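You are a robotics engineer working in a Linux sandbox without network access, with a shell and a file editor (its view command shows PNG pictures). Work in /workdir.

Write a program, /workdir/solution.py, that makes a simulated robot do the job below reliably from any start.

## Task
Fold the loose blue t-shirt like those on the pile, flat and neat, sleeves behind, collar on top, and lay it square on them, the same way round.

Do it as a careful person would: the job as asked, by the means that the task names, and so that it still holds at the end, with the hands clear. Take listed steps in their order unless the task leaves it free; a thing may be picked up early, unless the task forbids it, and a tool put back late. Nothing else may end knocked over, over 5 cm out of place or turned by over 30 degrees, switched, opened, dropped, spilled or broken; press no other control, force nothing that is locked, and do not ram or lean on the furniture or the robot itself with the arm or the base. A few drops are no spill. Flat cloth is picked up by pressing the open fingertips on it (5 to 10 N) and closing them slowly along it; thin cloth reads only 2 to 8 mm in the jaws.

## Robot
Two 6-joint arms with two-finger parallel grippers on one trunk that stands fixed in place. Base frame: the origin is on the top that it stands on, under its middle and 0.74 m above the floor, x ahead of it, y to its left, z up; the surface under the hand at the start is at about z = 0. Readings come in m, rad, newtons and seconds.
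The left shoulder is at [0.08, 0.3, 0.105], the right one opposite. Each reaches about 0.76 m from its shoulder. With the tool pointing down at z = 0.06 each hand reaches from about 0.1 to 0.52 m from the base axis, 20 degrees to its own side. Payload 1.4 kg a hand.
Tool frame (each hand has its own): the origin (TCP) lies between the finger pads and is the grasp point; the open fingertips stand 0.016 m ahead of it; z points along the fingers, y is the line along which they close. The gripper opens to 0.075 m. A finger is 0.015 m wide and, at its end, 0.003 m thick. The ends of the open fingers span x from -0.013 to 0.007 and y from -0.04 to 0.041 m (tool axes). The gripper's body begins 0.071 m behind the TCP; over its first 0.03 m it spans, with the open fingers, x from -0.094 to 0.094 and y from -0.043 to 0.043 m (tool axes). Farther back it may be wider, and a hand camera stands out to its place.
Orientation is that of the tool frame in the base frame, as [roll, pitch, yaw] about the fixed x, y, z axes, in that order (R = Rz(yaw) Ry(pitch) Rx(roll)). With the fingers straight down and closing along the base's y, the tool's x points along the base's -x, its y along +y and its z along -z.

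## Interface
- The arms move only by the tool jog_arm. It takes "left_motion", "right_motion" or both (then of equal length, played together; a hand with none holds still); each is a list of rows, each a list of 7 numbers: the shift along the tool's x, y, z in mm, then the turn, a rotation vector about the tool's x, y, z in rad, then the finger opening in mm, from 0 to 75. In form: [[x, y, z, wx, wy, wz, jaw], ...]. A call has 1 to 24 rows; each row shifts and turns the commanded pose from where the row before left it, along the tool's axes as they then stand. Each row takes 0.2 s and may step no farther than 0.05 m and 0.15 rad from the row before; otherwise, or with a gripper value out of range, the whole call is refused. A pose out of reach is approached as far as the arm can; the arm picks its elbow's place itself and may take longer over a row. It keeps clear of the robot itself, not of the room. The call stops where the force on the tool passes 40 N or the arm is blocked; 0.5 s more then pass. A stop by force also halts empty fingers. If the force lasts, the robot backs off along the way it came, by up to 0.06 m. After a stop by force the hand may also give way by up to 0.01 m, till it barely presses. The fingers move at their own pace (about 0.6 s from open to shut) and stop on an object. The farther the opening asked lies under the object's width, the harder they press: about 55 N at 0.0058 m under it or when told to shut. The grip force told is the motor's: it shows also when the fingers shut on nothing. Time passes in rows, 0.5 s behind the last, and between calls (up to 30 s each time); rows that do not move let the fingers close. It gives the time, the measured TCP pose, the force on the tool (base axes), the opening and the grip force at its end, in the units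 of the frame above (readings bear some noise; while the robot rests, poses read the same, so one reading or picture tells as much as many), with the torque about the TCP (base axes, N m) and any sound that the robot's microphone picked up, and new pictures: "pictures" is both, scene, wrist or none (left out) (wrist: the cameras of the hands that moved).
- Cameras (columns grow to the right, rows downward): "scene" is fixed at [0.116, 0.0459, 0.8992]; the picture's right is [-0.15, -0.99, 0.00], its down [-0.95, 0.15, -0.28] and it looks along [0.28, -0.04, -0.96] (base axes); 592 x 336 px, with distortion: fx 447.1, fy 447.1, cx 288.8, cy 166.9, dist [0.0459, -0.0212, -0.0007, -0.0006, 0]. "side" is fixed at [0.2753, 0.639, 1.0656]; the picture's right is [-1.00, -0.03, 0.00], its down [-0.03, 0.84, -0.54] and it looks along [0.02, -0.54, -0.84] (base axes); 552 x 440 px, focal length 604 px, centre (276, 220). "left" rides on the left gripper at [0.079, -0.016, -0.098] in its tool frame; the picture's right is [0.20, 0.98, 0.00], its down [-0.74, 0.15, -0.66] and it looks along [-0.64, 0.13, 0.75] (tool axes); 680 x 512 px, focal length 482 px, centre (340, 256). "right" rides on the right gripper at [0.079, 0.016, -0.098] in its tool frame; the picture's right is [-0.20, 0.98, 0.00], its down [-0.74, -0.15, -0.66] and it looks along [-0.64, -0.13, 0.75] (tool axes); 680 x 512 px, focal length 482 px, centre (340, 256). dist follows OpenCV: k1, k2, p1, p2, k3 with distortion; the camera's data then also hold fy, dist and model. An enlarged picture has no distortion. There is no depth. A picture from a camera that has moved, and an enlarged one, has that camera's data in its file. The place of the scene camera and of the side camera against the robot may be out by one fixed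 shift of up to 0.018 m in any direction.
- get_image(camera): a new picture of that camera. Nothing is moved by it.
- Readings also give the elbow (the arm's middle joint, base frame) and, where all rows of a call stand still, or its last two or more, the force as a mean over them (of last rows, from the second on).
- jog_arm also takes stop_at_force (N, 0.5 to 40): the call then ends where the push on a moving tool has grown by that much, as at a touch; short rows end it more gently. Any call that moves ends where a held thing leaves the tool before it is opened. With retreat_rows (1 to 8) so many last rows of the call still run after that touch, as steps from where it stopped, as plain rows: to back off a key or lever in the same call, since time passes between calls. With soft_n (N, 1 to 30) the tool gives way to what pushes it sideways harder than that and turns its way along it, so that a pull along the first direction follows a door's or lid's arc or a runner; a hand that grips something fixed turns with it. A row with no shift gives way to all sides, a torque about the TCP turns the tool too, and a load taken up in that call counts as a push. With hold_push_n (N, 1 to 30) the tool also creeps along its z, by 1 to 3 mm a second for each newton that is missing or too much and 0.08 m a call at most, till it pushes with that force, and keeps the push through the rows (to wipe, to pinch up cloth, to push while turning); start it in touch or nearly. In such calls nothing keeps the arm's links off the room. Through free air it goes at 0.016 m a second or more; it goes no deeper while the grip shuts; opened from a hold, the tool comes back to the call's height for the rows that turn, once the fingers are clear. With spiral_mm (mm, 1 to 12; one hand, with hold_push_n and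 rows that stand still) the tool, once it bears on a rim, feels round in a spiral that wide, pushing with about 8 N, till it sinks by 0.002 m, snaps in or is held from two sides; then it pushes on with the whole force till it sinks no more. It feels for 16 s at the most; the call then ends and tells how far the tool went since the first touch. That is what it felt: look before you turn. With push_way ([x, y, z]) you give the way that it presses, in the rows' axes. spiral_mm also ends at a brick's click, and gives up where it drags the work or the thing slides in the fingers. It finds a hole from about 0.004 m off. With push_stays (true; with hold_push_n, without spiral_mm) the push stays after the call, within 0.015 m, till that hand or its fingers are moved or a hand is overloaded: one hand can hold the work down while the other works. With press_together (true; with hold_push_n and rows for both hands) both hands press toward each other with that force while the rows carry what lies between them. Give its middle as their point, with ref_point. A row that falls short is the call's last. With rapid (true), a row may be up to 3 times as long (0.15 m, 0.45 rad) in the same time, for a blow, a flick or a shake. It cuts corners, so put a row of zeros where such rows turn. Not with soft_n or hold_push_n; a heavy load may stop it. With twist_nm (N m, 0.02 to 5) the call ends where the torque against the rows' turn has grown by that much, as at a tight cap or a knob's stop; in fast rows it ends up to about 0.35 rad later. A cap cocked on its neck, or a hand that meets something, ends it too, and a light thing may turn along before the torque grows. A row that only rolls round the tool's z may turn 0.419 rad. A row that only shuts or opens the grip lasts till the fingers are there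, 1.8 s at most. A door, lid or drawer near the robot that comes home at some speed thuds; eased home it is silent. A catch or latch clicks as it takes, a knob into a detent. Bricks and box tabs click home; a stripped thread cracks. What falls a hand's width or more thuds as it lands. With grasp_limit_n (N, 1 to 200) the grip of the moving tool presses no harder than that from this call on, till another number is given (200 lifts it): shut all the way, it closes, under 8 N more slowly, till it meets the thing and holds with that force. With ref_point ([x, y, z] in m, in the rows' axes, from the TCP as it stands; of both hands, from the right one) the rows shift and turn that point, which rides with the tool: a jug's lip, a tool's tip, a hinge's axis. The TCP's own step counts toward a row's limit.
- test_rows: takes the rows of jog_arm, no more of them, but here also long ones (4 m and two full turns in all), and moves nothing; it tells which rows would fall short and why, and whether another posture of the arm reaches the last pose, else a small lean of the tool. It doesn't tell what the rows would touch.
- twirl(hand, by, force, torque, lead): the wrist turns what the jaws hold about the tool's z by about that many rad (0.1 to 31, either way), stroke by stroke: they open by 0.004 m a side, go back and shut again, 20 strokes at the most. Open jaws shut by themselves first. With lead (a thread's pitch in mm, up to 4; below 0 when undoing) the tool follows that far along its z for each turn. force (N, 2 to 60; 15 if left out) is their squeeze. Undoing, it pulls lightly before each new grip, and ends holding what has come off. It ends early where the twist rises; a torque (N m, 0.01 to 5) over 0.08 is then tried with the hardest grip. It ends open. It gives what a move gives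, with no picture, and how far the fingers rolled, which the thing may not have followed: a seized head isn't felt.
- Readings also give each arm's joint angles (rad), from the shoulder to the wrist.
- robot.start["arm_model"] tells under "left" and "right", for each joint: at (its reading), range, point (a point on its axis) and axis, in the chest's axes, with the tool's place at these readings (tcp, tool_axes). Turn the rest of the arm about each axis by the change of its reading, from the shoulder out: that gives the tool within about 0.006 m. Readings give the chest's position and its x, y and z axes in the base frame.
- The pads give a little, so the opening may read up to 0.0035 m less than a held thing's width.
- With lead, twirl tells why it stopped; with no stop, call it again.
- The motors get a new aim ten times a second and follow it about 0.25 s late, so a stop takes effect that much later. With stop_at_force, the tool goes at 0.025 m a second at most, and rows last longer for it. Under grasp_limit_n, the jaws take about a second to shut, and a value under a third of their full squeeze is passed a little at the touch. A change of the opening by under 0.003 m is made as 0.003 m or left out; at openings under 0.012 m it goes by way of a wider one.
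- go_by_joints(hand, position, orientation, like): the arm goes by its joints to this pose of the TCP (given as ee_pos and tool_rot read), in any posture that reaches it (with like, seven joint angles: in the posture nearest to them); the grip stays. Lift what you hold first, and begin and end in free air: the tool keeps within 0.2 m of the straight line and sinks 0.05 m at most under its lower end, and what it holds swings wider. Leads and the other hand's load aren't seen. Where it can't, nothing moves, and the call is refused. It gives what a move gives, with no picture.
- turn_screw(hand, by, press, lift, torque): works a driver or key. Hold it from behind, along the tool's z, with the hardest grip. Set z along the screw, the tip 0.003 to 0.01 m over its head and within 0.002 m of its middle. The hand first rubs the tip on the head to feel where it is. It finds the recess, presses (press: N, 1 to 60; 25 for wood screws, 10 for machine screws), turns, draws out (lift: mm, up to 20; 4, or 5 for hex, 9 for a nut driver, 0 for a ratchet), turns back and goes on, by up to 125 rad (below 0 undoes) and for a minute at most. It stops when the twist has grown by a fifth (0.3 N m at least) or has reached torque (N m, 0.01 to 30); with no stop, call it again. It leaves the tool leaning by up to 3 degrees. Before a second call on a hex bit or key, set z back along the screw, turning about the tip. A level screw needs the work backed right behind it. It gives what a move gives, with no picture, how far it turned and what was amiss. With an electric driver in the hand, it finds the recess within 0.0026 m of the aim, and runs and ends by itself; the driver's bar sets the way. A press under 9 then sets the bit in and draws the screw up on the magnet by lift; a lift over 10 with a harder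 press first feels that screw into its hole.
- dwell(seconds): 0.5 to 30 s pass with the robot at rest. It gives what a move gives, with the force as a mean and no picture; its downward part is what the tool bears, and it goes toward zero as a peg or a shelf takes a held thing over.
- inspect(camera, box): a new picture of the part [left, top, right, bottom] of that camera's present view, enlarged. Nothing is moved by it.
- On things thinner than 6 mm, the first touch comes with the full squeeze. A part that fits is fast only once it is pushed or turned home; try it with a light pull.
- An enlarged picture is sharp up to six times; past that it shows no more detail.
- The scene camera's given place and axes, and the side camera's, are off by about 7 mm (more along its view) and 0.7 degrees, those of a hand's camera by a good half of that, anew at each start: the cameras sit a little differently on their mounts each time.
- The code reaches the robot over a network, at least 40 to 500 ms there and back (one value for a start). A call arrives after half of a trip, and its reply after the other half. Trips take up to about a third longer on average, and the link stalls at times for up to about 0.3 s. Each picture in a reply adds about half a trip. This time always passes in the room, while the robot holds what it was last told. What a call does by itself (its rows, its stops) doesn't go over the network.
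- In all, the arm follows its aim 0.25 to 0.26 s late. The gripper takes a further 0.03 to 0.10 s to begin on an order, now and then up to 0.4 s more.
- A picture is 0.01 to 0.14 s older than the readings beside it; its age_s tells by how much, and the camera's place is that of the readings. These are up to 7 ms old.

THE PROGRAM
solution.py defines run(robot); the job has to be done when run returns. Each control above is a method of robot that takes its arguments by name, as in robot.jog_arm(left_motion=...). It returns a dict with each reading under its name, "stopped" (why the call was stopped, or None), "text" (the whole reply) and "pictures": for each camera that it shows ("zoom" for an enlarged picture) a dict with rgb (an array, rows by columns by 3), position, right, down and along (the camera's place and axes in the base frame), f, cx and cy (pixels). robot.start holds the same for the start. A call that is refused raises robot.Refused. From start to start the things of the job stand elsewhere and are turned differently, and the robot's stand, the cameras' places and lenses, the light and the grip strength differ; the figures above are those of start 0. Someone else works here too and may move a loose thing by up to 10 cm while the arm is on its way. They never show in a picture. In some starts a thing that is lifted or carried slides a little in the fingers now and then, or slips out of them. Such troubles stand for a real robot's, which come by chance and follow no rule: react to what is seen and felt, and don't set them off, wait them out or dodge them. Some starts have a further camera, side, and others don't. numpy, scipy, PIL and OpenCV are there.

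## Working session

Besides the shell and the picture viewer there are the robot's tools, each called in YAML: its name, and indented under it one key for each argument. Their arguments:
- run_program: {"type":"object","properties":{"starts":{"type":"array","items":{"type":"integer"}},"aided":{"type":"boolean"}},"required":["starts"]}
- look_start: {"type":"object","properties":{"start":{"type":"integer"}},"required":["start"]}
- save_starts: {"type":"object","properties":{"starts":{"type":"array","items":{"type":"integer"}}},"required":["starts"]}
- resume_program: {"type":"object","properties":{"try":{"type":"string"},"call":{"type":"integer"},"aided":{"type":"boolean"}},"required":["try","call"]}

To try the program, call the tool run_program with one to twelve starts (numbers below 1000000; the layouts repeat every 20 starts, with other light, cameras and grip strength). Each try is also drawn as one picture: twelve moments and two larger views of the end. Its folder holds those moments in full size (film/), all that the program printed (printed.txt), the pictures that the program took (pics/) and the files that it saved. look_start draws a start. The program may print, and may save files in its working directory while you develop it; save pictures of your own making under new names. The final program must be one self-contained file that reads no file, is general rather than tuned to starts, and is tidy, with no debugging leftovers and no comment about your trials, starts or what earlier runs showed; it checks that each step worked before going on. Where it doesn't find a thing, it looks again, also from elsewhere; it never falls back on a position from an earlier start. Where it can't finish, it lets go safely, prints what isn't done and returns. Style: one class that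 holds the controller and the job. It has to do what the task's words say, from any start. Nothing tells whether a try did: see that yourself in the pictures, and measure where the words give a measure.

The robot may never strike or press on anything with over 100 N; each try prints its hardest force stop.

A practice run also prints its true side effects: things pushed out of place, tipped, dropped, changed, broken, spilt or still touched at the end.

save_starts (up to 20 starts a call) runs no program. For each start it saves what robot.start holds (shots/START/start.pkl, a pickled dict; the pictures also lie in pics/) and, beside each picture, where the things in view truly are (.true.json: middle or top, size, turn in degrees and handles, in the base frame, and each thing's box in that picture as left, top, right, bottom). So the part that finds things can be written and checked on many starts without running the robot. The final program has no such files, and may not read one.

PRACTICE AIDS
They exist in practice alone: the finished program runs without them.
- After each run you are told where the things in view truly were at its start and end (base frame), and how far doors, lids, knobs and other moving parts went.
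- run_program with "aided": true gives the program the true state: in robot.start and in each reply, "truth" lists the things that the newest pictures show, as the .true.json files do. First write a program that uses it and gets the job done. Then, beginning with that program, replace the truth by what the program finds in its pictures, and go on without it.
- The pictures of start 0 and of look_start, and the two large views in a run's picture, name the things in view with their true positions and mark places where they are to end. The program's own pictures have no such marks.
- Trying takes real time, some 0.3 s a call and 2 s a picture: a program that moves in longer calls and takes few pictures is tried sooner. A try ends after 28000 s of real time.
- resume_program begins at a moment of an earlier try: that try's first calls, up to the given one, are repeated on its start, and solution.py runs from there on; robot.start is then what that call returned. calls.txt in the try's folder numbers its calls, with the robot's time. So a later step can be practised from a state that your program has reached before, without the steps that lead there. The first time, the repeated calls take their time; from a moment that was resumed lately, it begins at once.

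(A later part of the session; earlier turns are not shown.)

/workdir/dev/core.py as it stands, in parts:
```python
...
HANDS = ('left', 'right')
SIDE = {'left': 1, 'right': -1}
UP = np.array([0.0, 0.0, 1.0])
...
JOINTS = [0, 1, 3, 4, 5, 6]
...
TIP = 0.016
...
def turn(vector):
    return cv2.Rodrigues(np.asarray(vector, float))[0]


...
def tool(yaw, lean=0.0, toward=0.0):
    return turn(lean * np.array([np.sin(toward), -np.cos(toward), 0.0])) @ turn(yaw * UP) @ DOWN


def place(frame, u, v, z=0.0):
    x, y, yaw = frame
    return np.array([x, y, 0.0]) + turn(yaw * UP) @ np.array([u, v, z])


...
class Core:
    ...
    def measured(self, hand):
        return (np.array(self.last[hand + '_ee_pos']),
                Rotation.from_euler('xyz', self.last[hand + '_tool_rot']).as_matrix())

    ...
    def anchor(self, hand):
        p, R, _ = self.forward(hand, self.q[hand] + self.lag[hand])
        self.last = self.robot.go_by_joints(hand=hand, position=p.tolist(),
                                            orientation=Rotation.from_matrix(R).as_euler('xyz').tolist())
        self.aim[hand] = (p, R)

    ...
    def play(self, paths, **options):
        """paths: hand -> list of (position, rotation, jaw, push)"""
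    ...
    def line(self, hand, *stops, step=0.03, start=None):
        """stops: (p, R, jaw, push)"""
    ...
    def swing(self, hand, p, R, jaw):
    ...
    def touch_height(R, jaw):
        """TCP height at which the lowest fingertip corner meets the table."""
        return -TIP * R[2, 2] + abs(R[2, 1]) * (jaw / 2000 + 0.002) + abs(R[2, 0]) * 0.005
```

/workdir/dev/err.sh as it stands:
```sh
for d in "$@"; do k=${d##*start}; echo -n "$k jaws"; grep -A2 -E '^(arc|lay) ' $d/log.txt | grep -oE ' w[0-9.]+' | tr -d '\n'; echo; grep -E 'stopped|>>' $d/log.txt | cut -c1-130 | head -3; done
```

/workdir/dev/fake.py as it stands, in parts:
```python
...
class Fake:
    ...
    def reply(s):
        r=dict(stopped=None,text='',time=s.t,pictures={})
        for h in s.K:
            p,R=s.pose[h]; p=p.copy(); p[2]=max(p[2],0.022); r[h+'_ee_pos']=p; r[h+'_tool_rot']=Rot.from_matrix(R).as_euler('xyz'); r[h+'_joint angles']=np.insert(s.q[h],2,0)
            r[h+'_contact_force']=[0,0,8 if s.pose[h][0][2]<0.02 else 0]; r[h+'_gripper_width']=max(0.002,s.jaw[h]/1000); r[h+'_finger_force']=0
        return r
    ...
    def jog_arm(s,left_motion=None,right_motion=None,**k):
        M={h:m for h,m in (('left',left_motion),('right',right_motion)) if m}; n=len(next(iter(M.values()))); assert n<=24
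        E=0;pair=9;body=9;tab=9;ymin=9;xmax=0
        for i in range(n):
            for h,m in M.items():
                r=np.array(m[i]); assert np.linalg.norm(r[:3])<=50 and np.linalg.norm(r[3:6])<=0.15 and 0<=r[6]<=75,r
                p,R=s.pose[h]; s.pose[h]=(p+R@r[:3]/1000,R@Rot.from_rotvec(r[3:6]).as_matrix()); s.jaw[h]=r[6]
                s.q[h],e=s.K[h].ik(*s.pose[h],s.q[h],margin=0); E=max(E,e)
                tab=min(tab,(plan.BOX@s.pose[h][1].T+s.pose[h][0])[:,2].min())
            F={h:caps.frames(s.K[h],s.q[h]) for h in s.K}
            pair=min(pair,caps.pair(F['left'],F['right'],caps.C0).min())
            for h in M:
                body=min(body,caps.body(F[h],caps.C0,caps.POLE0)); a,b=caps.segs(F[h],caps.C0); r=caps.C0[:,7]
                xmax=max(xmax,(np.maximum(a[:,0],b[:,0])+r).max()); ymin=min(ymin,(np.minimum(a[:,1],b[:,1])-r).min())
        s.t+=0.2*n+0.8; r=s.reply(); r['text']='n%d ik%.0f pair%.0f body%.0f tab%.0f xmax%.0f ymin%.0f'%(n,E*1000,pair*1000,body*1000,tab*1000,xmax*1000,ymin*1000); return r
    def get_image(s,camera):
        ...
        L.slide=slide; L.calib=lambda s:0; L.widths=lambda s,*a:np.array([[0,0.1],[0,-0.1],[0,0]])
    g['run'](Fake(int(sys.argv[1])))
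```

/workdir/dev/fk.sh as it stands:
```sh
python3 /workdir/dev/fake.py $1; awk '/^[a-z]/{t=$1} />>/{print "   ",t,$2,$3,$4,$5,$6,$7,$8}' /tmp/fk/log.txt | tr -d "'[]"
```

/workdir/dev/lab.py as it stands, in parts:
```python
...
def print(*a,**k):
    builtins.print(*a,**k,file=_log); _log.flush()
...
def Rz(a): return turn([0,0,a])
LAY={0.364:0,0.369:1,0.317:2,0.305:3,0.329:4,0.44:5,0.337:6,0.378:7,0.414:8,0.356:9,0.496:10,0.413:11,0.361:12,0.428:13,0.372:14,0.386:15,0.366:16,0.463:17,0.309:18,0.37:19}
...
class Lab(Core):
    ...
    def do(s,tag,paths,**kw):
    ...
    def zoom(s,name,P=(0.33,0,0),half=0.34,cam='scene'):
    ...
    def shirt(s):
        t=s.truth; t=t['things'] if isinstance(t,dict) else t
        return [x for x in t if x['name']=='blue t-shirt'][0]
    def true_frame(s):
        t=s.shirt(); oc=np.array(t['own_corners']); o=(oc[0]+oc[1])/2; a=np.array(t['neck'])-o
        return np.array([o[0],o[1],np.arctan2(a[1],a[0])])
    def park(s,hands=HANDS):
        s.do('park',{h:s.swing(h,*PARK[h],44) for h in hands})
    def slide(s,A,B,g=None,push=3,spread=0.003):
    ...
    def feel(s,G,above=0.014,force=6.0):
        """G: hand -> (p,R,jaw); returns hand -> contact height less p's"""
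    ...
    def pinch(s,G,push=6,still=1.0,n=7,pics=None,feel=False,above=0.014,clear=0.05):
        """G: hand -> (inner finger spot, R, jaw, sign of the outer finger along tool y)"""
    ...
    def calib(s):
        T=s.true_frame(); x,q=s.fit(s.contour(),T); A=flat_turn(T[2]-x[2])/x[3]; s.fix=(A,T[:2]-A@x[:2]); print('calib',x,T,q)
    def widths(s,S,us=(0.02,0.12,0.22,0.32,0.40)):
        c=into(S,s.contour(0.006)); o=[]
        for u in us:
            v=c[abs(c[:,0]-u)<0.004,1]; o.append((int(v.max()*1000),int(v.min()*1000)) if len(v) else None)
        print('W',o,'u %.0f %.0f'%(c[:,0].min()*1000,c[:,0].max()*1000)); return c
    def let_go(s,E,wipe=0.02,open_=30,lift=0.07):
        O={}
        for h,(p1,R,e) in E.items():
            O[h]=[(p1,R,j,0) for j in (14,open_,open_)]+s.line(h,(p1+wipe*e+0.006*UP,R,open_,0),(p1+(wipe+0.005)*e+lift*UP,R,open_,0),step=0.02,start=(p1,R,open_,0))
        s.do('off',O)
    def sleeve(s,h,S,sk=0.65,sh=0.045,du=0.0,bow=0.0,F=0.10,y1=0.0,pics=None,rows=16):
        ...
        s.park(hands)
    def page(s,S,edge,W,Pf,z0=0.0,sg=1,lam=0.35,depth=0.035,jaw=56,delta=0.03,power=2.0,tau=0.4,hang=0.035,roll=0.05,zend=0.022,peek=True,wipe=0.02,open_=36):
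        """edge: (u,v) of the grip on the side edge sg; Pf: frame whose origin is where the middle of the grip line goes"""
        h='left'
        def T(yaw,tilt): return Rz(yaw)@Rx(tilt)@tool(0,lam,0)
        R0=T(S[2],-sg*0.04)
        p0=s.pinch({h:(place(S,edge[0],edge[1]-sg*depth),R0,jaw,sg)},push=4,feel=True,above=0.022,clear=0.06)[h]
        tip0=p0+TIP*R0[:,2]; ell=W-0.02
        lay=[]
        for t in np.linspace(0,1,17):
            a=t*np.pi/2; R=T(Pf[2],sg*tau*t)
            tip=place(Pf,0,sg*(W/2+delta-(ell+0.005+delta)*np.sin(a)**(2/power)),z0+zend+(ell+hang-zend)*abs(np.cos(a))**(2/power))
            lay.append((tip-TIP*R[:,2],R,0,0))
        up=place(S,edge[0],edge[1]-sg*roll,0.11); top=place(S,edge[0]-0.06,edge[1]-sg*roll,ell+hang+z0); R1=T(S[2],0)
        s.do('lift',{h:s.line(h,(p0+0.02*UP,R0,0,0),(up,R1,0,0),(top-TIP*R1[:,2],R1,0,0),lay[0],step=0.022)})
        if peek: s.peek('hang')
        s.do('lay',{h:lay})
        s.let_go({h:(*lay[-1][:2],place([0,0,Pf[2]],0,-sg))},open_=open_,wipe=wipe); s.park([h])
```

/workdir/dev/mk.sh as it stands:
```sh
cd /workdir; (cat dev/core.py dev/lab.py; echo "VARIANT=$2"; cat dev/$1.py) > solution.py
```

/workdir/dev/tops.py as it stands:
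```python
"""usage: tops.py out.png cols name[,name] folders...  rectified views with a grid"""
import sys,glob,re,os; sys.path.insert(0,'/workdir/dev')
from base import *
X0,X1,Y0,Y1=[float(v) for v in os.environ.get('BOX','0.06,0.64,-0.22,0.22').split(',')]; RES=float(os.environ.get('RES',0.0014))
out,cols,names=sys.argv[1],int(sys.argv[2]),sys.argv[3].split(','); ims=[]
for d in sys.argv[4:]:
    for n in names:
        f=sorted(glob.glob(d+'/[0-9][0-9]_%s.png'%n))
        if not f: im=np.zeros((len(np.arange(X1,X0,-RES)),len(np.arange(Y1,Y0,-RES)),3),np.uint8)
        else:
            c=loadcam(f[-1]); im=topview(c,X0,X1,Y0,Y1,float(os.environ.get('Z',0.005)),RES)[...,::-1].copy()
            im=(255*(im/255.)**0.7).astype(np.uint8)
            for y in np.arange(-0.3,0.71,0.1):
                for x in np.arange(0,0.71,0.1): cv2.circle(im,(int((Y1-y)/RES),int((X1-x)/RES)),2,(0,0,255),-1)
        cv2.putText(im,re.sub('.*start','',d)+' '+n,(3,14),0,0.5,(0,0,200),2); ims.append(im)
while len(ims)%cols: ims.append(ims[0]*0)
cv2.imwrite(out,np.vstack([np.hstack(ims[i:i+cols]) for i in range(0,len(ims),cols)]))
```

View /workdir/tmp/m.png

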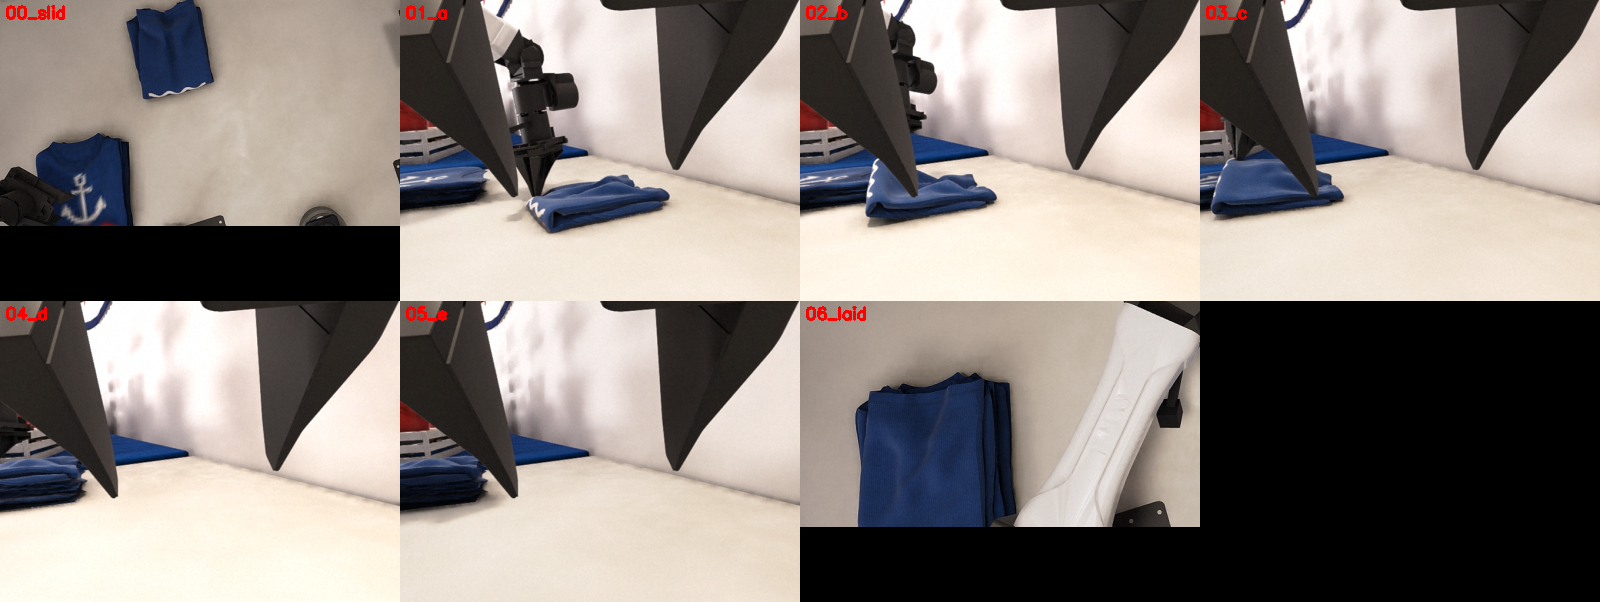

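```bash
cd /workdir; python3 - <<'E'
s=open('dev/lab.py').read()
a=s.index("    def page(s,S")
s=s[:a]+'''    def collar(s,S,vs=(0.075,-0.075),lean=0.48,height=0.11,end=0.02,tilt=0.08,depth=0.024,lean1=0.1,zend=0.028,rows=20,pics=1,wipe=0.012,push=4,open_=30,jaw=40,pull=0.05,spread=0.004,yaw=0.0):
        V=dict(zip(HANDS,vs)); uh=place([0,0,S[2]],1,0)
        def T(h,fw,k=0):
            side=SIDE[h]; y=S[2]-side*(np.pi/2-yaw*(1-2*k))
            return turn(place([0,0,S[2]],0,-1)*fw)@tool(y,lean,y)
        p0=s.pinch({h:(place(S,0.434-depth,V[h]),T(h,-tilt),jaw,SIDE[h]) for h in HANDS},push=push,pics=pics,feel=True,above=0.016)
        P={}
        for h in HANDS:
            tip=p0[h]+TIP*T(h,-tilt)[:,2]; tip0=tip+uh*pull+0.02*UP; tip1=place(S,end+pull,V[h]+SIDE[h]*spread,zend); R=T(h,0.3)
            P[h]=s.line(h,(tip0-TIP*R[:,2],R,0,0),step=0.015)
            for t in np.linspace(0,1,rows+1)[1:]:
                a=np.pi*t; k=(1-np.cos(a))/2; R=T(h,0.3+(lean1-0.3)*k+0.25*np.sin(a),k)
                P[h].append((tip0+(tip1-tip0)*k+UP*height*np.sin(a)-TIP*R[:,2],R,0,0))
        s.do('arc',P,pictures='wrist'); s.let_go({h:(*P[h][-1][:2],-uh) for h in HANDS},wipe=wipe,lift=0.06,open_=open_)
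        s.park(HANDS)
    def spin(s,A,B,g=(0,0),yaw=-1.9,push=3,jaw=75,h='left'):
        T=tool(A[2]+yaw); z=s.touch_height(T,jaw)
        s.do('over',{h:s.swing(h,place(A,*g,0.08),T,jaw)})
        z+=s.feel({h:(place(A,*g,z),T,jaw)},0.022)[h]
        n=int(max(np.linalg.norm((B-A)[:2])/0.018,abs((B-A)[2])/0.1))+2
        P=[(place(A+(B-A)*t,*g,z),Rz((B-A)[2]*t)@T,jaw,push) for t in np.linspace(0,1,n)]
        s.do('spin',{h:P}); s.do('up',{h:[(*P[-1][:3],0)]+s.line(h,(P[-1][0]+0.07*UP,P[-1][1],jaw,0))}); s.park([h])
'''
open('dev/lab.py','w').write(s)
E
cat > dev/e15.py <<'E'
def run(robot):
    b=Lab(robot); k=LAY[b.shirt()['centre'][0]]
    A=dict(sk=0.75,du=0.022,bow=0.03)
    H={0:dict(),1:dict(tilt=0.0),2:dict(tilt=0.15),3:dict(wipe=0.0),4:dict(depth=0.016,jaw=34),5:dict(height=0.16),6:dict(height=0.06),7:dict(wipe=0.0,open_=45),8:dict(depth=0.032,jaw=48),9:dict(yaw=0.5),10:dict(zend=0.04),11:dict(spread=0.012)}[k]
    print(A,H)
    for h in HANDS: b.anchor(h)
    B=np.array([0.105,0.015,0.0])
    b.slide(b.true_frame(),B); b.park(); b.zoom('flat'); b.calib()
    S=b.true_frame(); print(S)
    for h in HANDS: b.sleeve(h,S,**A)
    b.zoom('sides'); c=b.widths(S)
    m=c[abs(c[:,0]-0.4)<0.01,1]
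    if not len(m): m=np.array([0.095,-0.095])
    S2=S.copy(); S2[:2]=place(S,c[:,0].max()-0.451 if len(c)>5 else 0,0)[:2]
    b.collar(S2,(m.max()-0.017,m.min()+0.017),**H); b.zoom('half'); c=b.widths(S2,(0.08,0.15,0.23))
    C=np.array([*place(S2,0.16,(m.max()+m.min())/2)[:2],0])
    b.spin(C,np.array([0.42,0.15,np.pi]),push=2 if k%2 else 4,yaw=-2.2); b.zoom('spun')
E
sh dev/mk.sh e15 0; sh dev/fk.sh 0 | tail -13; sh dev/fk.sh 9 | tail -11 | head -6
```

```text
    park n12 ik0 pair343 body77 tab150 xmax556 ymin-349
    over n21 ik0 pair46 body83 tab81 xmax650 ymin-345
    near n2 ik0 pair39 body177 tab49 xmax658 ymin-345
    press n1 ik0 pair44 body177 tab22 xmax660 ymin-345
    close n9 ik0 pair43 body177 tab24 xmax657 ymin-345
    arc n24 ik0 pair44 body49 tab47 xmax631 ymin-416
    off n7 ik0 pair55 body37 tab52 xmax230 ymin-424
    park n21 ik0 pair68 body54 tab126 xmax444 ymin-410
    over n4 ik0 pair135 body156 tab151 xmax383 ymin-132
    near n3 ik0 pair134 body146 tab100 xmax333 ymin-128
    spin n10 ik0 pair330 body177 tab80 xmax556 ymin44
    up n4 ik0 pair328 body177 tab92 xmax558 ymin68
    park n11 ik0 pair373 body73 tab168 xmax555 ymin114
    near n2 ik0 pair60 body177 tab56 xmax629 ymin-345
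    press n1 ik0 pair64 body177 tab35 xmax632 ymin-345
    close n9 ik0 pair52 body177 tab31 xmax627 ymin-345
    arc n1 ik0 pair49 body100 tab57 xmax260 ymin-371
    off n7 ik0 pair43 body91 tab57 xmax260 ymin-398
    park n2 ik0 pair510 body73 tab184 xmax444 ymin-349
```

```bash
cd /workdir; sed -i 's/B=np.array(\[0.105,0.015,0.0\])/B=np.array([0.095,0.02,0.0])/' dev/e15.py; sed -i 's/pull=0.05,spread/pull=0.075,spread/' dev/lab.py; sh dev/mk.sh e15 0; sh dev/fk.sh 0 | tail -12 | head -8
```

```text
    over n21 ik0 pair44 body83 tab81 xmax646 ymin-345
    near n2 ik0 pair38 body177 tab39 xmax651 ymin-345
    press n1 ik0 pair43 body177 tab22 xmax650 ymin-345
    close n9 ik0 pair42 body177 tab24 xmax646 ymin-345
    arc n1 ik0 pair57 body61 tab52 xmax250 ymin-383
    off n7 ik0 pair54 body44 tab52 xmax250 ymin-411
    park n21 ik0 pair71 body61 tab126 xmax444 ymin-398
    over n4 ik0 pair141 body155 tab151 xmax373 ymin-127
```

run_program:
  starts: [0,1,2,3,4,5,6,7,8,9,10,11]
  aided: true

```text
start 0: the program ran to its end; ended at 129 s after 49 calls; force stops 7, the hardest at 64 N; side effects: none; picture: runs/018_start0/film.png
truly, at the start (base frame, m): blue t-shirt middle [0.364, 0.051, 0.002], its own corners (two of the hem, then the upper outer ends) [[0.141, -0.126, 0.002], [0.125, 0.207, 0.002], [0.467, 0.309, 0.003], [0.491, -0.195, 0.003]], the middle of its top edge [0.567, 0.061, 0.002], 100% lying open; folded blue t-shirt middle [0.236, 0.496, 0.031], turned -62.0 degrees; folded blue t-shirt middle [0.239, 0.484, 0.01], turned -64.0 degrees
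truly, at the end (base frame, m): blue t-shirt middle [0.427, 0.08, 0.008], its own corners (two of the hem, then the upper outer ends) [[0.248, -0.1, 0.002], [0.246, 0.113, 0.006], [0.479, 0.133, 0.022], [0.564, -0.117, 0.001]], the middle of its top edge [0.593, 0.147, 0.002], 69% lying open; folded blue t-shirt middle [0.236, 0.496, 0.031], turned -62.0 degrees; folded blue t-shirt middle [0.239, 0.484, 0.01], turned -64.0 degrees

start 1: the program ran to its end; ended at 96 s after 45 calls; force stops 0; side effects: none; picture: runs/018_start1/film.png
truly, at the start (base frame, m): blue t-shirt middle [0.369, -0.043, 0.002], its own corners (two of the hem, then the upper outer ends) [[0.165, -0.242, 0.002], [0.115, 0.087, 0.002], [0.445, 0.224, 0.003], [0.52, -0.275, 0.003]], the middle of its top edge [0.57, -0.013, 0.002], 100% lying open; folded blue t-shirt middle [0.235, 0.492, 0.031], turned -84.0 degrees; folded blue t-shirt middle [0.237, 0.488, 0.01], turned -87.0 degrees
truly, at the end (base frame, m): blue t-shirt middle [0.353, 0.155, 0.015], its own corners (two of the hem, then the upper outer ends) [[0.413, 0.068, 0.006], [0.313, 0.013, 0.011], [0.371, 0.151, 0.034], [0.322, 0.151, 0.011]], the middle of its top edge [0.288, 0.154, 0.031], 29% lying open; folded blue t-shirt middle [0.235, 0.492, 0.031], turned -84.0 degrees; folded blue t-shirt middle [0.237, 0.488, 0.01], turned -87.0 degrees

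start 2: the program ran to its end; ended at 95 s after 49 calls; force stops 0; side effects: none; picture: runs/018_start2/film.png
truly, at the start (base frame, m): blue t-shirt middle [0.317, 0.018, 0.002], its own corners (two of the hem, then the upper outer ends) [[0.046, -0.072, 0.002], [0.145, 0.246, 0.002], [0.502, 0.225, 0.003], [0.351, -0.257, 0.003]], the middle of its top edge [0.51, -0.042, 0.002], 100% lying open; folded blue t-shirt middle [0.255, 0.529, 0.031], turned -62.0 degrees; folded blue t-shirt middle [0.257, 0.517, 0.01], turned -65.0 degrees
truly, at the end (base frame, m): blue t-shirt middle [0.369, 0.133, 0.018], its own corners (two of the hem, then the upper outer ends) [[0.53, 0.128, 0.006], [0.466, 0.035, 0.005], [0.346, 0.119, 0.045], [0.37, 0.092, 0.012]], the middle of its top edge [0.314, 0.068, 0.011], 28% lying open; folded blue t-shirt middle [0.255, 0.529, 0.031], turned -62.0 degrees; folded blue t-shirt middle [0.257, 0.517, 0.01], turned -65.0 degrees

start 3: the program ran to its end; ended at 111 s after 42 calls; force stops 0; side effects: none; picture: runs/018_start3/film.png
truly, at the start (base frame, m): blue t-shirt middle [0.305, 0.012, 0.002], its own corners (two of the hem, then the upper outer ends) [[0.124, -0.209, 0.002], [0.038, 0.112, 0.002], [0.35, 0.285, 0.003], [0.481, -0.202, 0.003]], the middle of its top edge [0.501, 0.064, 0.002], 100% lying open; folded blue t-shirt middle [0.277, 0.518, 0.031], turned -85.0 degrees; folded blue t-shirt middle [0.279, 0.513, 0.01], turned -87.0 degrees
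truly, at the end (base frame, m): blue t-shirt middle [0.434, 0.148, 0.014], its own corners (two of the hem, then the upper outer ends) [[0.566, 0.083, 0.007], [0.436, 0.006, 0.008], [0.481, 0.159, 0.014], [0.429, 0.155, 0.005]], the middle of its top edge [0.428, 0.102, 0.028], 29% lying open; folded blue t-shirt middle [0.277, 0.518, 0.031], turned -85.0 degrees; folded blue t-shirt middle [0.279, 0.513, 0.01], turned -87.0 degrees

start 4: the program ran to its end; ended at 100 s after 48 calls; force stops 0; side effects: none; picture: runs/018_start4/film.png
truly, at the start (base frame, m): blue t-shirt middle [0.329, -0.058, 0.002], its own corners (two of the hem, then the upper outer ends) [[0.153, -0.283, 0.002], [0.06, 0.037, 0.002], [0.369, 0.216, 0.003], [0.509, -0.269, 0.003]], the middle of its top edge [0.524, -0.002, 0.002], 100% lying open; folded blue t-shirt middle [0.317, 0.372, 0.031], turned -115.0 degrees; folded blue t-shirt middle [0.31, 0.37, 0.01], turned -118.0 degrees
truly, at the end (base frame, m): blue t-shirt middle [0.449, 0.186, 0.013], its own corners (two of the hem, then the upper outer ends) [[0.504, 0.115, 0.007], [0.398, 0.06, 0.006], [0.53, 0.194, 0.01], [0.496, 0.268, 0.021]], the middle of its top edge [0.582, 0.223, 0.002], 32% lying open; folded blue t-shirt middle [0.314, 0.377, 0.031], turned -117.0 degrees; folded blue t-shirt middle [0.309, 0.371, 0.01], turned -118.0 degrees

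start 5: the program ran to its end; ended at 107 s after 48 calls; force stops 0; side effects: none; picture: runs/018_start5/film.png
truly, at the start (base frame, m): blue t-shirt middle [0.44, 0.081, 0.002], its own corners (two of the hem, then the upper outer ends) [[0.233, -0.115, 0.002], [0.188, 0.215, 0.002], [0.52, 0.346, 0.003], [0.588, -0.154, 0.003]], the middle of its top edge [0.641, 0.108, 0.002], 100% lying open; folded blue t-shirt middle [0.241, 0.469, 0.031], turned -74.0 degrees; folded blue t-shirt middle [0.243, 0.466, 0.01], turned -77.0 degrees
truly, at the end (base frame, m): blue t-shirt middle [0.422, 0.088, 0.008], its own corners (two of the hem, then the upper outer ends) [[0.206, -0.001, 0.006], [0.257, 0.083, 0.005], [0.487, 0.068, 0.012], [0.514, 0.149, 0.018]], the middle of its top edge [0.617, 0.087, 0.002], 52% lying open; folded blue t-shirt middle [0.241, 0.469, 0.031], turned -74.0 degrees; folded blue t-shirt middle [0.243, 0.466, 0.01], turned -77.0 degrees

start 6: the program ran to its end; ended at 99 s after 47 calls; force stops 0; side effects: none; picture: runs/018_start6/film.png
truly, at the start (base frame, m): blue t-shirt middle [0.337, -0.035, 0.002], its own corners (two of the hem, then the upper outer ends) [[0.08, -0.158, 0.002], [0.139, 0.17, 0.002], [0.495, 0.193, 0.003], [0.405, -0.304, 0.003]], the middle of its top edge [0.537, -0.071, 0.002], 100% lying open; folded blue t-shirt middle [0.297, 0.416, 0.031], turned -104.0 degrees; folded blue t-shirt middle [0.293, 0.407, 0.01], turned -107.0 degrees
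truly, at the end (base frame, m): blue t-shirt middle [0.388, 0.145, 0.016], its own corners (two of the hem, then the upper outer ends) [[0.467, 0.033, 0.005], [0.402, 0.028, 0.019], [0.439, 0.147, 0.014], [0.319, 0.12, 0.014]], the middle of its top edge [0.418, 0.131, 0.028], 25% lying open; folded blue t-shirt middle [0.297, 0.416, 0.031], turned -104.0 degrees; folded blue t-shirt middle [0.293, 0.407, 0.01], turned -107.0 degrees

start 7: the program ran to its end; ended at 99 s after 47 calls; force stops 0; side effects: none; picture: runs/018_start7/film.png
truly, at the start (base frame, m): blue t-shirt middle [0.378, 0.01, 0.002], its own corners (two of the hem, then the upper outer ends) [[0.202, -0.215, 0.002], [0.109, 0.105, 0.002], [0.418, 0.284, 0.003], [0.558, -0.201, 0.003]], the middle of its top edge [0.573, 0.066, 0.002], 100% lying open; folded blue t-shirt middle [0.24, 0.534, 0.031], turned -61.0 degrees; folded blue t-shirt middle [0.242, 0.523, 0.01], turned -64.0 degrees
truly, at the end (base frame, m): blue t-shirt middle [0.435, 0.137, 0.01], its own corners (two of the hem, then the upper outer ends) [[0.523, -0.059, 0.011], [0.343, -0.044, 0.008], [0.483, 0.207, 0.007], [0.591, 0.079, 0.006]], the middle of its top edge [0.471, 0.303, 0.002], 53% lying open; folded blue t-shirt middle [0.24, 0.534, 0.031], turned -61.0 degrees; folded blue t-shirt middle [0.242, 0.523, 0.01], turned -64.0 degrees

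start 8: the program ran to its end; ended at 103 s after 47 calls; force stops 0; side effects: none; picture: runs/018_start8/film.png
truly, at the start (base frame, m): blue t-shirt middle [0.414, 0.0, 0.002], its own corners (two of the hem, then the upper outer ends) [[0.208, -0.198, 0.002], [0.161, 0.132, 0.002], [0.492, 0.266, 0.003], [0.563, -0.234, 0.003]], the middle of its top edge [0.615, 0.028, 0.002], 100% lying open; folded blue t-shirt middle [0.241, 0.47, 0.031], turned -96.0 degrees; folded blue t-shirt middle [0.239, 0.457, 0.01], turned -99.0 degrees
truly, at the end (base frame, m): blue t-shirt middle [0.371, 0.127, 0.015], its own corners (two of the hem, then the upper outer ends) [[0.487, 0.106, 0.006], [0.409, 0.007, 0.007], [0.417, 0.132, 0.015], [0.36, 0.104, 0.005]], the middle of its top edge [0.415, 0.065, 0.019], 25% lying open; folded blue t-shirt middle [0.241, 0.47, 0.031], turned -96.0 degrees; folded blue t-shirt middle [0.239, 0.457, 0.01], turned -99.0 degrees

start 9: the program ran to its end; ended at 110 s after 48 calls; force stops 0; side effects: none; picture: runs/018_start9/film.png
truly, at the start (base frame, m): blue t-shirt middle [0.356, -0.066, 0.002], its own corners (two of the hem, then the upper outer ends) [[0.113, -0.216, 0.002], [0.137, 0.116, 0.002], [0.488, 0.177, 0.003], [0.453, -0.326, 0.003]], the middle of its top edge [0.558, -0.081, 0.002], 100% lying open; folded blue t-shirt middle [0.313, 0.448, 0.031], turned -87.0 degrees; folded blue t-shirt middle [0.313, 0.441, 0.01], turned -90.0 degrees
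truly, at the end (base frame, m): blue t-shirt middle [0.385, 0.137, 0.016], its own corners (two of the hem, then the upper outer ends) [[0.539, 0.164, 0.007], [0.469, 0.032, 0.006], [0.387, 0.161, 0.039], [0.395, 0.132, 0.004]], the middle of its top edge [0.41, 0.075, 0.038], 29% lying open; folded blue t-shirt middle [0.313, 0.448, 0.031], turned -87.0 degrees; folded blue t-shirt middle [0.313, 0.441, 0.01], turned -90.0 degrees

start 10: the program ran to its end; ended at 112 s after 48 calls; force stops 0; side effects: none; picture: runs/018_start10/film.png
truly, at the start (base frame, m): blue t-shirt middle [0.496, 0.056, 0.002], its own corners (two of the hem, then the upper outer ends) [[0.292, -0.144, 0.002], [0.242, 0.186, 0.002], [0.57, 0.321, 0.002], [0.648, -0.176, 0.003]], the middle of its top edge [0.697, 0.087, 0.002], 100% lying open; folded blue t-shirt middle [0.27, 0.468, 0.031], turned -122.0 degrees; folded blue t-shirt middle [0.263, 0.466, 0.01], turned -125.0 degrees
truly, at the end (base frame, m): blue t-shirt middle [0.492, 0.145, 0.015], its own corners (two of the hem, then the upper outer ends) [[0.494, 0.006, 0.008], [0.432, 0.049, 0.006], [0.53, 0.169, 0.018], [0.499, 0.229, 0.018]], the middle of its top edge [0.615, 0.238, 0.002], 34% lying open; folded blue t-shirt middle [0.27, 0.468, 0.031], turned -122.0 degrees; folded blue t-shirt middle [0.263, 0.466, 0.01], turned -125.0 degrees

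start 11: the program ran to its end; ended at 102 s after 49 calls; force stops 1, the hardest at 40 N; side effects: none; picture: runs/018_start11/film.png
truly, at the start (base frame, m): blue t-shirt middle [0.413, 0.043, 0.002], its own corners (two of the hem, then the upper outer ends) [[0.189, -0.133, 0.002], [0.175, 0.199, 0.002], [0.517, 0.3, 0.003], [0.539, -0.204, 0.003]], the middle of its top edge [0.616, 0.052, 0.002], 100% lying open; folded blue t-shirt middle [0.28, 0.39, 0.031], turned -75.0 degrees; folded blue t-shirt middle [0.282, 0.387, 0.01], turned -77.0 degrees
truly, at the end (base frame, m): blue t-shirt middle [0.387, 0.141, 0.016], its own corners (two of the hem, then the upper outer ends) [[0.543, 0.193, 0.007], [0.514, 0.07, 0.007], [0.385, 0.148, 0.038], [0.414, 0.126, 0.014]], the middle of its top edge [0.361, 0.062, 0.029], 30% lying open; folded blue t-shirt middle [0.28, 0.39, 0.031], turned -75.0 degrees; folded blue t-shirt middle [0.282, 0.387, 0.01], turned -77.0 degrees
```

```bash
cd /workdir; BOX=0.12,0.6,-0.15,0.31 RES=0.00175 python3 dev/tops.py tmp/m.png 6 half,spun runs/018_start{0,1,2,3,4,5,6,7,8,9,10,11}; sh dev/err.sh runs/018_start{0,1,2,3,4,5,6,7,8,9,10,11}
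```

```text
0 jaws w2.4 w0.0 w0.0 w0.0
near rt246 t67.0 stopped in row 2 (right hand): the force on the tool passed its limit at 40 N (the readings are from after the st
arc rt344 t88.6 stopped in row 24 (right hand): the force on the tool passed its limit at 64 N (the readings are from after the st
1 jaws w2.0 w2.0 w1.7 w0.0
2 jaws w2.2 w2.2 w1.7 w0.0
3 jaws w2.5 w2.5 w4.3 w0.0
4 jaws w2.5 w2.5 w0.0 w0.0
5 jaws w2.3 w2.7 w0.0 w0.0
6 jaws w2.4 w2.2 w0.0 w1.9
7 jaws w3.2 w0.0 w0.0 w0.0
8 jaws w2.1 w1.6 w2.9 w0.0
9 jaws w2.2 w1.3 w2.2 w0.0
10 jaws w2.1 w2.1 w0.0 w0.0
11 jaws w2.6 w1.8 w1.6 w0.0
close rt227 t60.2 stopped in row 5 (right hand): the force on the tool passed its limit at 40 N (the readings are from after the s
```

View /workdir/tmp/m.png

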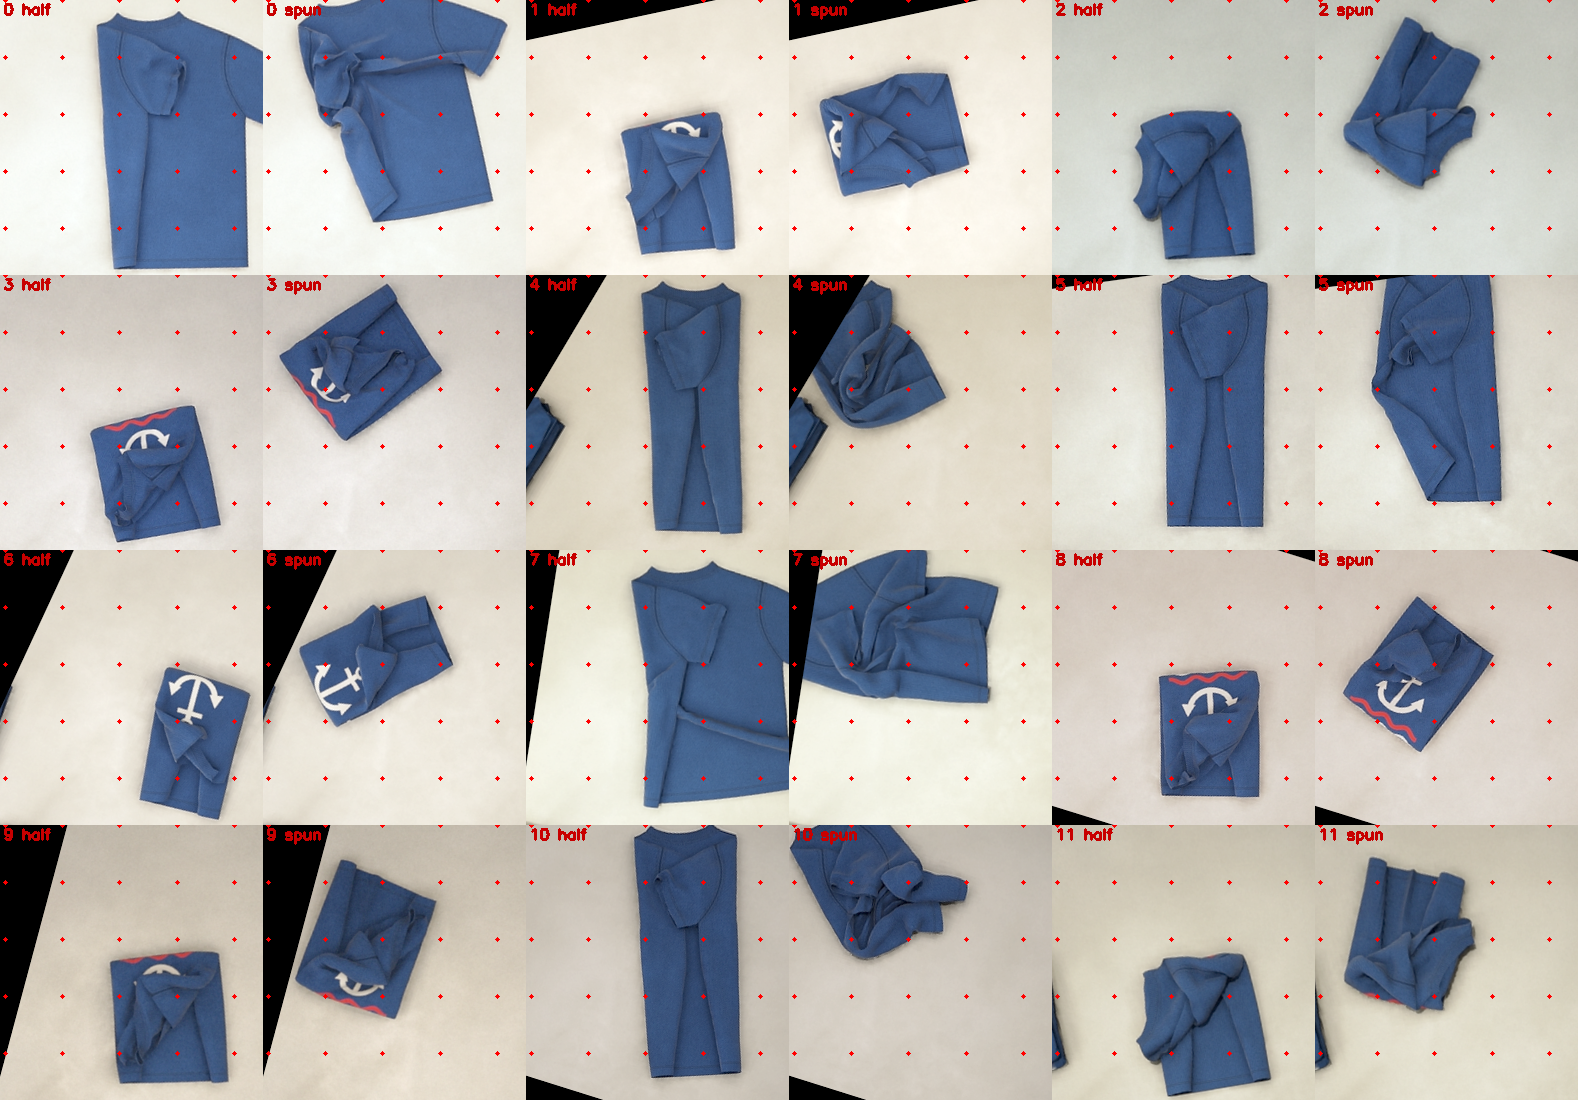

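```bash
cd /workdir; cat > dev/wr.py <<'E'
"""usage: wr.py out cols names folders  crops around the fingertips"""
import sys,glob,re,cv2,numpy as np
out,cols,names=sys.argv[1],int(sys.argv[2]),sys.argv[3].split(','); ims=[]
for d in sys.argv[4:]:
    for n in names:
        f=sorted(glob.glob(d+'/[0-9][0-9]_%s.png'%n))
        im=cv2.imread(f[-1])[90:370,160:520] if f else np.zeros((280,360,3),np.uint8)
        im=(255*(im/255.)**0.6).astype(np.uint8); cv2.putText(im,re.sub('.*start','',d)+' '+n,(3,14),0,0.5,(0,0,200),2); ims.append(im)
while len(ims)%cols: ims.append(ims[0]*0)
cv2.imwrite(out,np.vstack([np.hstack(ims[i:i+cols]) for i in range(0,len(ims),cols)]))
E
python3 dev/wr.py tmp/m.png 4 press_left,close_left,press_right,close_right runs/018_start{1,4,6,8}; for k in 1 4 6 8; do echo == $k; awk '/^W/{f=1} f&&/^arc/{exit} f&&!/^W/' runs/018_start$k/log.txt | grep -A7 feel | cut -c1-128; done
```

```text
== 1
feel l16/10/2 r16/21/-0 l7/8/5 r7/7/3 l-2/8/6 r-2/7/6 l-2/8/6 r-11/6/8
press rt202 t55.6 
    l p[530.7  92.2  26.1] err[-6.4 -5.5  1.9] rot[-0.2  0.6 -0.9] F[-11.5, 3.0, -1.5] w39.9 g0
    r p[538.5 -64.2  22.3] err[-1.4  2.6 -0.2] rot[ 0.6 -0.3  0.7] F[-10.5, -4.7, 0.8] w39.9 g0
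close rt220 t58.1 
    l p[520.9  91.6  24. ] err[ 3.8 -5.7 -0.2] rot[-1.4 -0.2  0. ] F[11.1, -1.5, 6.0] w1.7 g57
    r p[526.5 -65.   22.2] err[ 6.6  2.2 -0.3] rot[ 1.2 -0.7 -0.3] F[11.0, 2.7, 6.4] w0.0 g44
== 4
feel l16/25/1 r16/23/-0 l7/12/1 r7/19/-0 l-2/1/0 r-2/6/0 l-11/-1/5 r-11/3/2 l-20/-2/9 r-20/3/4 l-20/-2/8 r-29/3/10
press rt224 t59.3 
    l p[535.1  89.8  16.6] err[-0.9 -7.1  0.4] rot[-1.2 -0.3 -0.8] F[-9.0, 2.8, 0.9] w34.4 g0
    r p[549.1 -52.3  21.8] err[6.  6.3 1.3] rot[ 3.4 -5.5 -1.3] F[7.8, 1.5, 2.5] w33.5 g0
close rt242 t61.8 
    l p[525.   89.   16.8] err[ 5.9 -7.1  2. ] rot[-2.2 -0.9  0.2] F[10.0, -2.2, 7.2] w0.0 g2
    r p[526.5 -58.4  25.4] err[0.3 0.9 6.3] rot[ 0.9 -1.5 -0.2] F[1.8, 0.1, 0.7] w0.0 g46
== 6
feel l16/34/2 r16/25/-2 l7/24/3 r7/17/0 l-2/15/4 r-2/9/-0 l-11/3/0 r-11/3/3 l-20/-4/2 r-20/-0/7 l-29/6/9 r-20/-0/7
press rt194 t57.1 
    l p[543.6  58.7  28.5] err[ 6.7 -8.8  4.7] rot[-3.1 -4.7  0.7] F[4.3, -2.2, 3.3] w39.4 g0
    r p[532.9 -67.3  19.1] err[0.5 3.4 0.9] rot[ 0.9 -1.   0.5] F[-4.5, -0.9, 1.4] w40.1 g0
close rt215 t59.7 
    l p[536.8  60.6  45.2] err[19.9 -7.5 23. ] rot[-3.3 -6.3  0.1] F[-8.6, 3.2, 4.4] w0.0 g39
    r p[519.2 -67.6  18.6] err[6.8 2.4 2. ] rot[ 1.5 -1.3 -0.3] F[10.6, 1.5, 6.2] w3.8 g7
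== 8
feel l16/24/-1 r16/28/1 l7/16/-1 r7/23/1 l-2/7/-1 r-2/13/1 l-11/4/1 r-11/4/2 l-20/0/8 r-20/3/4 l-20/0/8 r-29/3/7
press rt229 t59.3 
    l p[531.8  87.   11.3] err[-4.9 -4.4 -7.5] rot[-0.3  1.  -0.9] F[-7.0, 1.5, -0.7] w48.1 g0
    r p[542.  -54.1  22.5] err[4.6 5.6 1.2] rot[ 2.1 -4.  -0.6] F[3.6, 0.7, 3.4] w47.6 g0
close rt251 t62.0 
    l p[518.9  84.7  18.7] err[ 6.1 -6.6  1.8] rot[-2.1 -1.2  0.1] F[10.1, -2.0, 6.8] w2.9 g53
    r p[518.5 -58.   19.4] err[5.  1.8 0. ] rot[ 1.4 -0.9 -0.5] F[-2.9, -2.8, 3.9] w0.0 g17
```

View /workdir/tmp/m.png

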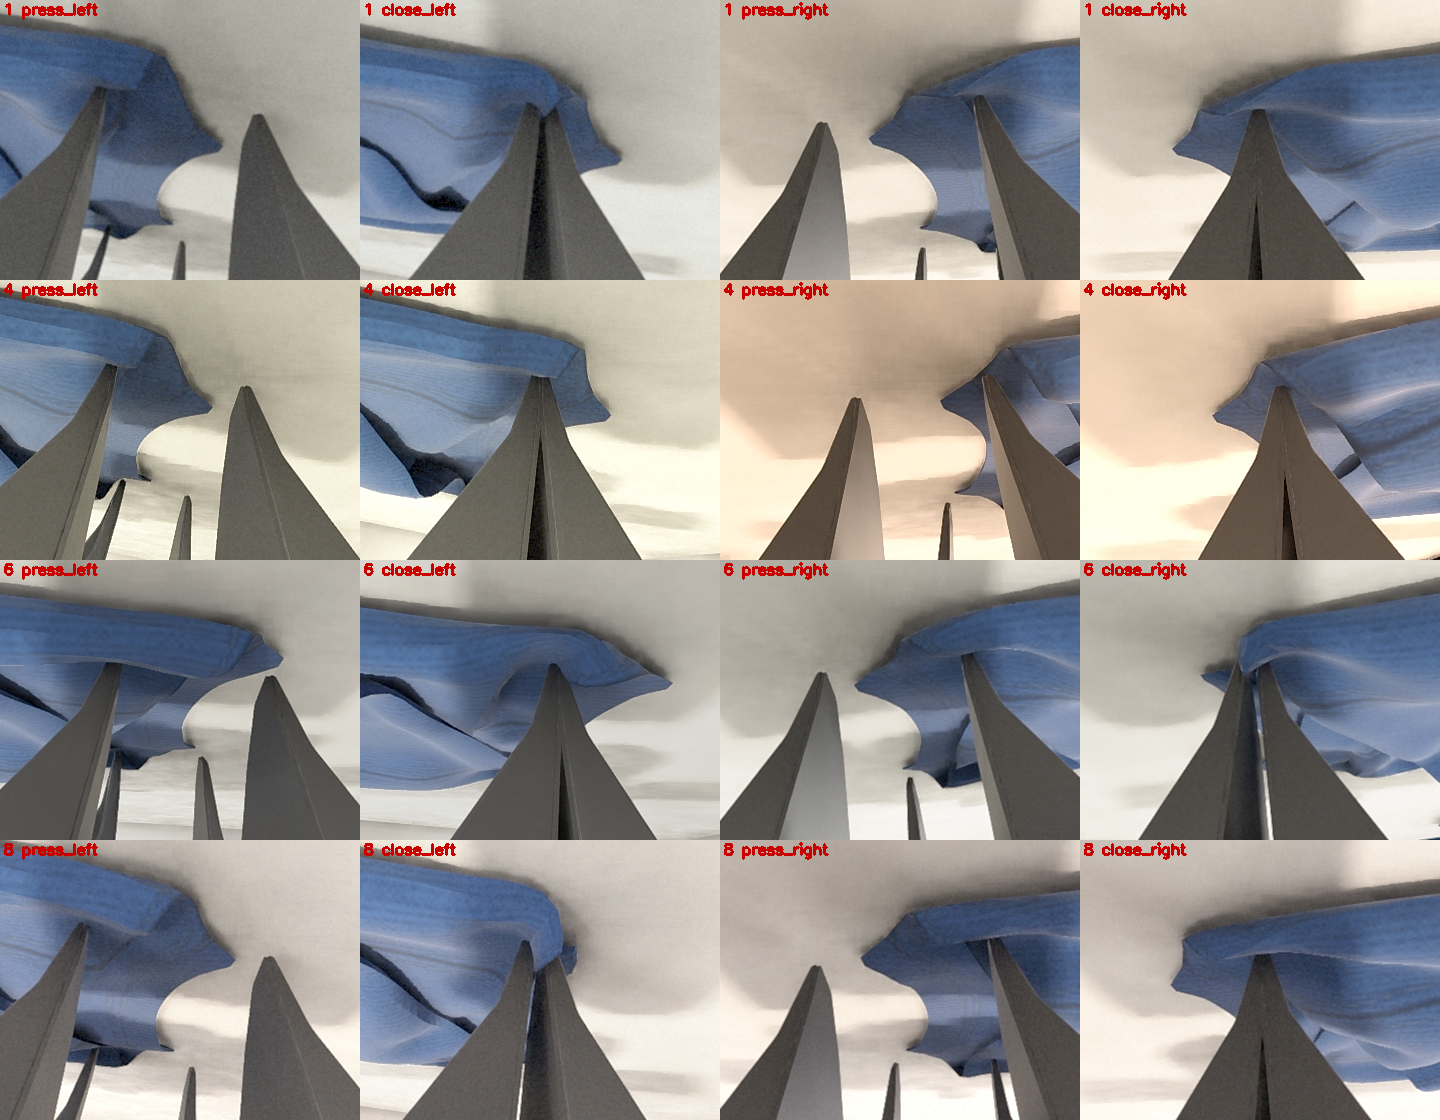

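```bash
cd /workdir; cat > dev/e16.py <<'E'
def run(robot):
    import pickle
    b=Lab(robot); S=b.true_frame(); D=[]
    for h in HANDS: b.anchor(h)
    b.park(); b.zoom('flat')
    for h in HANDS:
        sd=SIDE[h]
        for (u,v,z,yaw,lean,tw) in [(0.27,0.2,0.13,-0.8,0.15,-0.8),(0.33,0.2,0.13,-1.57,0.2,-1.2),(0.38,0.15,0.1,-1.57,0.48,-1.57),(0.38,0.18,0.12,-2.1,0.2,-0.8),(0.3,0.1,0.12,0,0.15,0),(0.28,0.16,0.1,0.5,0.1,0),
                                    (0.2,0.1,0.14,0,0.1,0),(0.08,0.12,0.12,-0.9,0.1,-0.9),(0.08,0.2,0.12,-1.57,0.1,-1.57),(0.2,0.25,0.14,-0.5,0.1,-0.5)]:
            p=place(S,u,sd*v,z); p[0]=np.clip(p[0],0.21,0.5); p[1]=sd*np.clip(sd*p[1],0.0,0.28)
            b.play({h:b.swing(h,p,tool(sd*yaw,lean,sd*tw),75)},pictures='wrist')
            r=b.last
            D.append(dict(h=h,cam=r['pictures'][h],q=np.array(r[h+'_joint angles'])[JOINTS],pose=b.measured(h),F=r[h+'_contact_force'],lag=b.lag[h].copy()))
        b.park([h])
    pickle.dump(dict(D=D,S=S,scene=b.pic,model=robot.start['arm_model']),open('cal.pkl','wb'))
E
sh dev/mk.sh e16 0; python3 - <<'E'
s=open('/workdir/dev/fake.py').read()
s=s.replace("s.t+=0.2*n+0.8; r=s.reply();","s.t+=0.2*n+0.8; r=s.reply(); r['pictures']={h:s.start['pictures'][h] for h in M} if k.get('pictures') else {};")
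s=s.replace("xmax*1000,ymin*1000); return r","xmax*1000,ymin*1000); s.all.append(r['text']); return r").replace("s.t=0;","s.t=0; s.all=[];")
s=s.replace("    g['run'](Fake(int(sys.argv[1])))","    f=Fake(int(sys.argv[1])); g['run'](f); open('all.txt','w').write('\\n'.join(f.all))")
open('/workdir/dev/fake.py','w').write(s)
E
for k in 0 3 10; do python3 dev/fake.py $k; grep -oE 'body[0-9-]+' /tmp/fk/all.txt | tr -d 'body' | sort -n | head -2; grep -oE 'xmax[0-9-]+' /tmp/fk/all.txt | sort | tail -1; done
```

```text
52
54
xmax616
28
41
xmax599
73
73
xmax634
```

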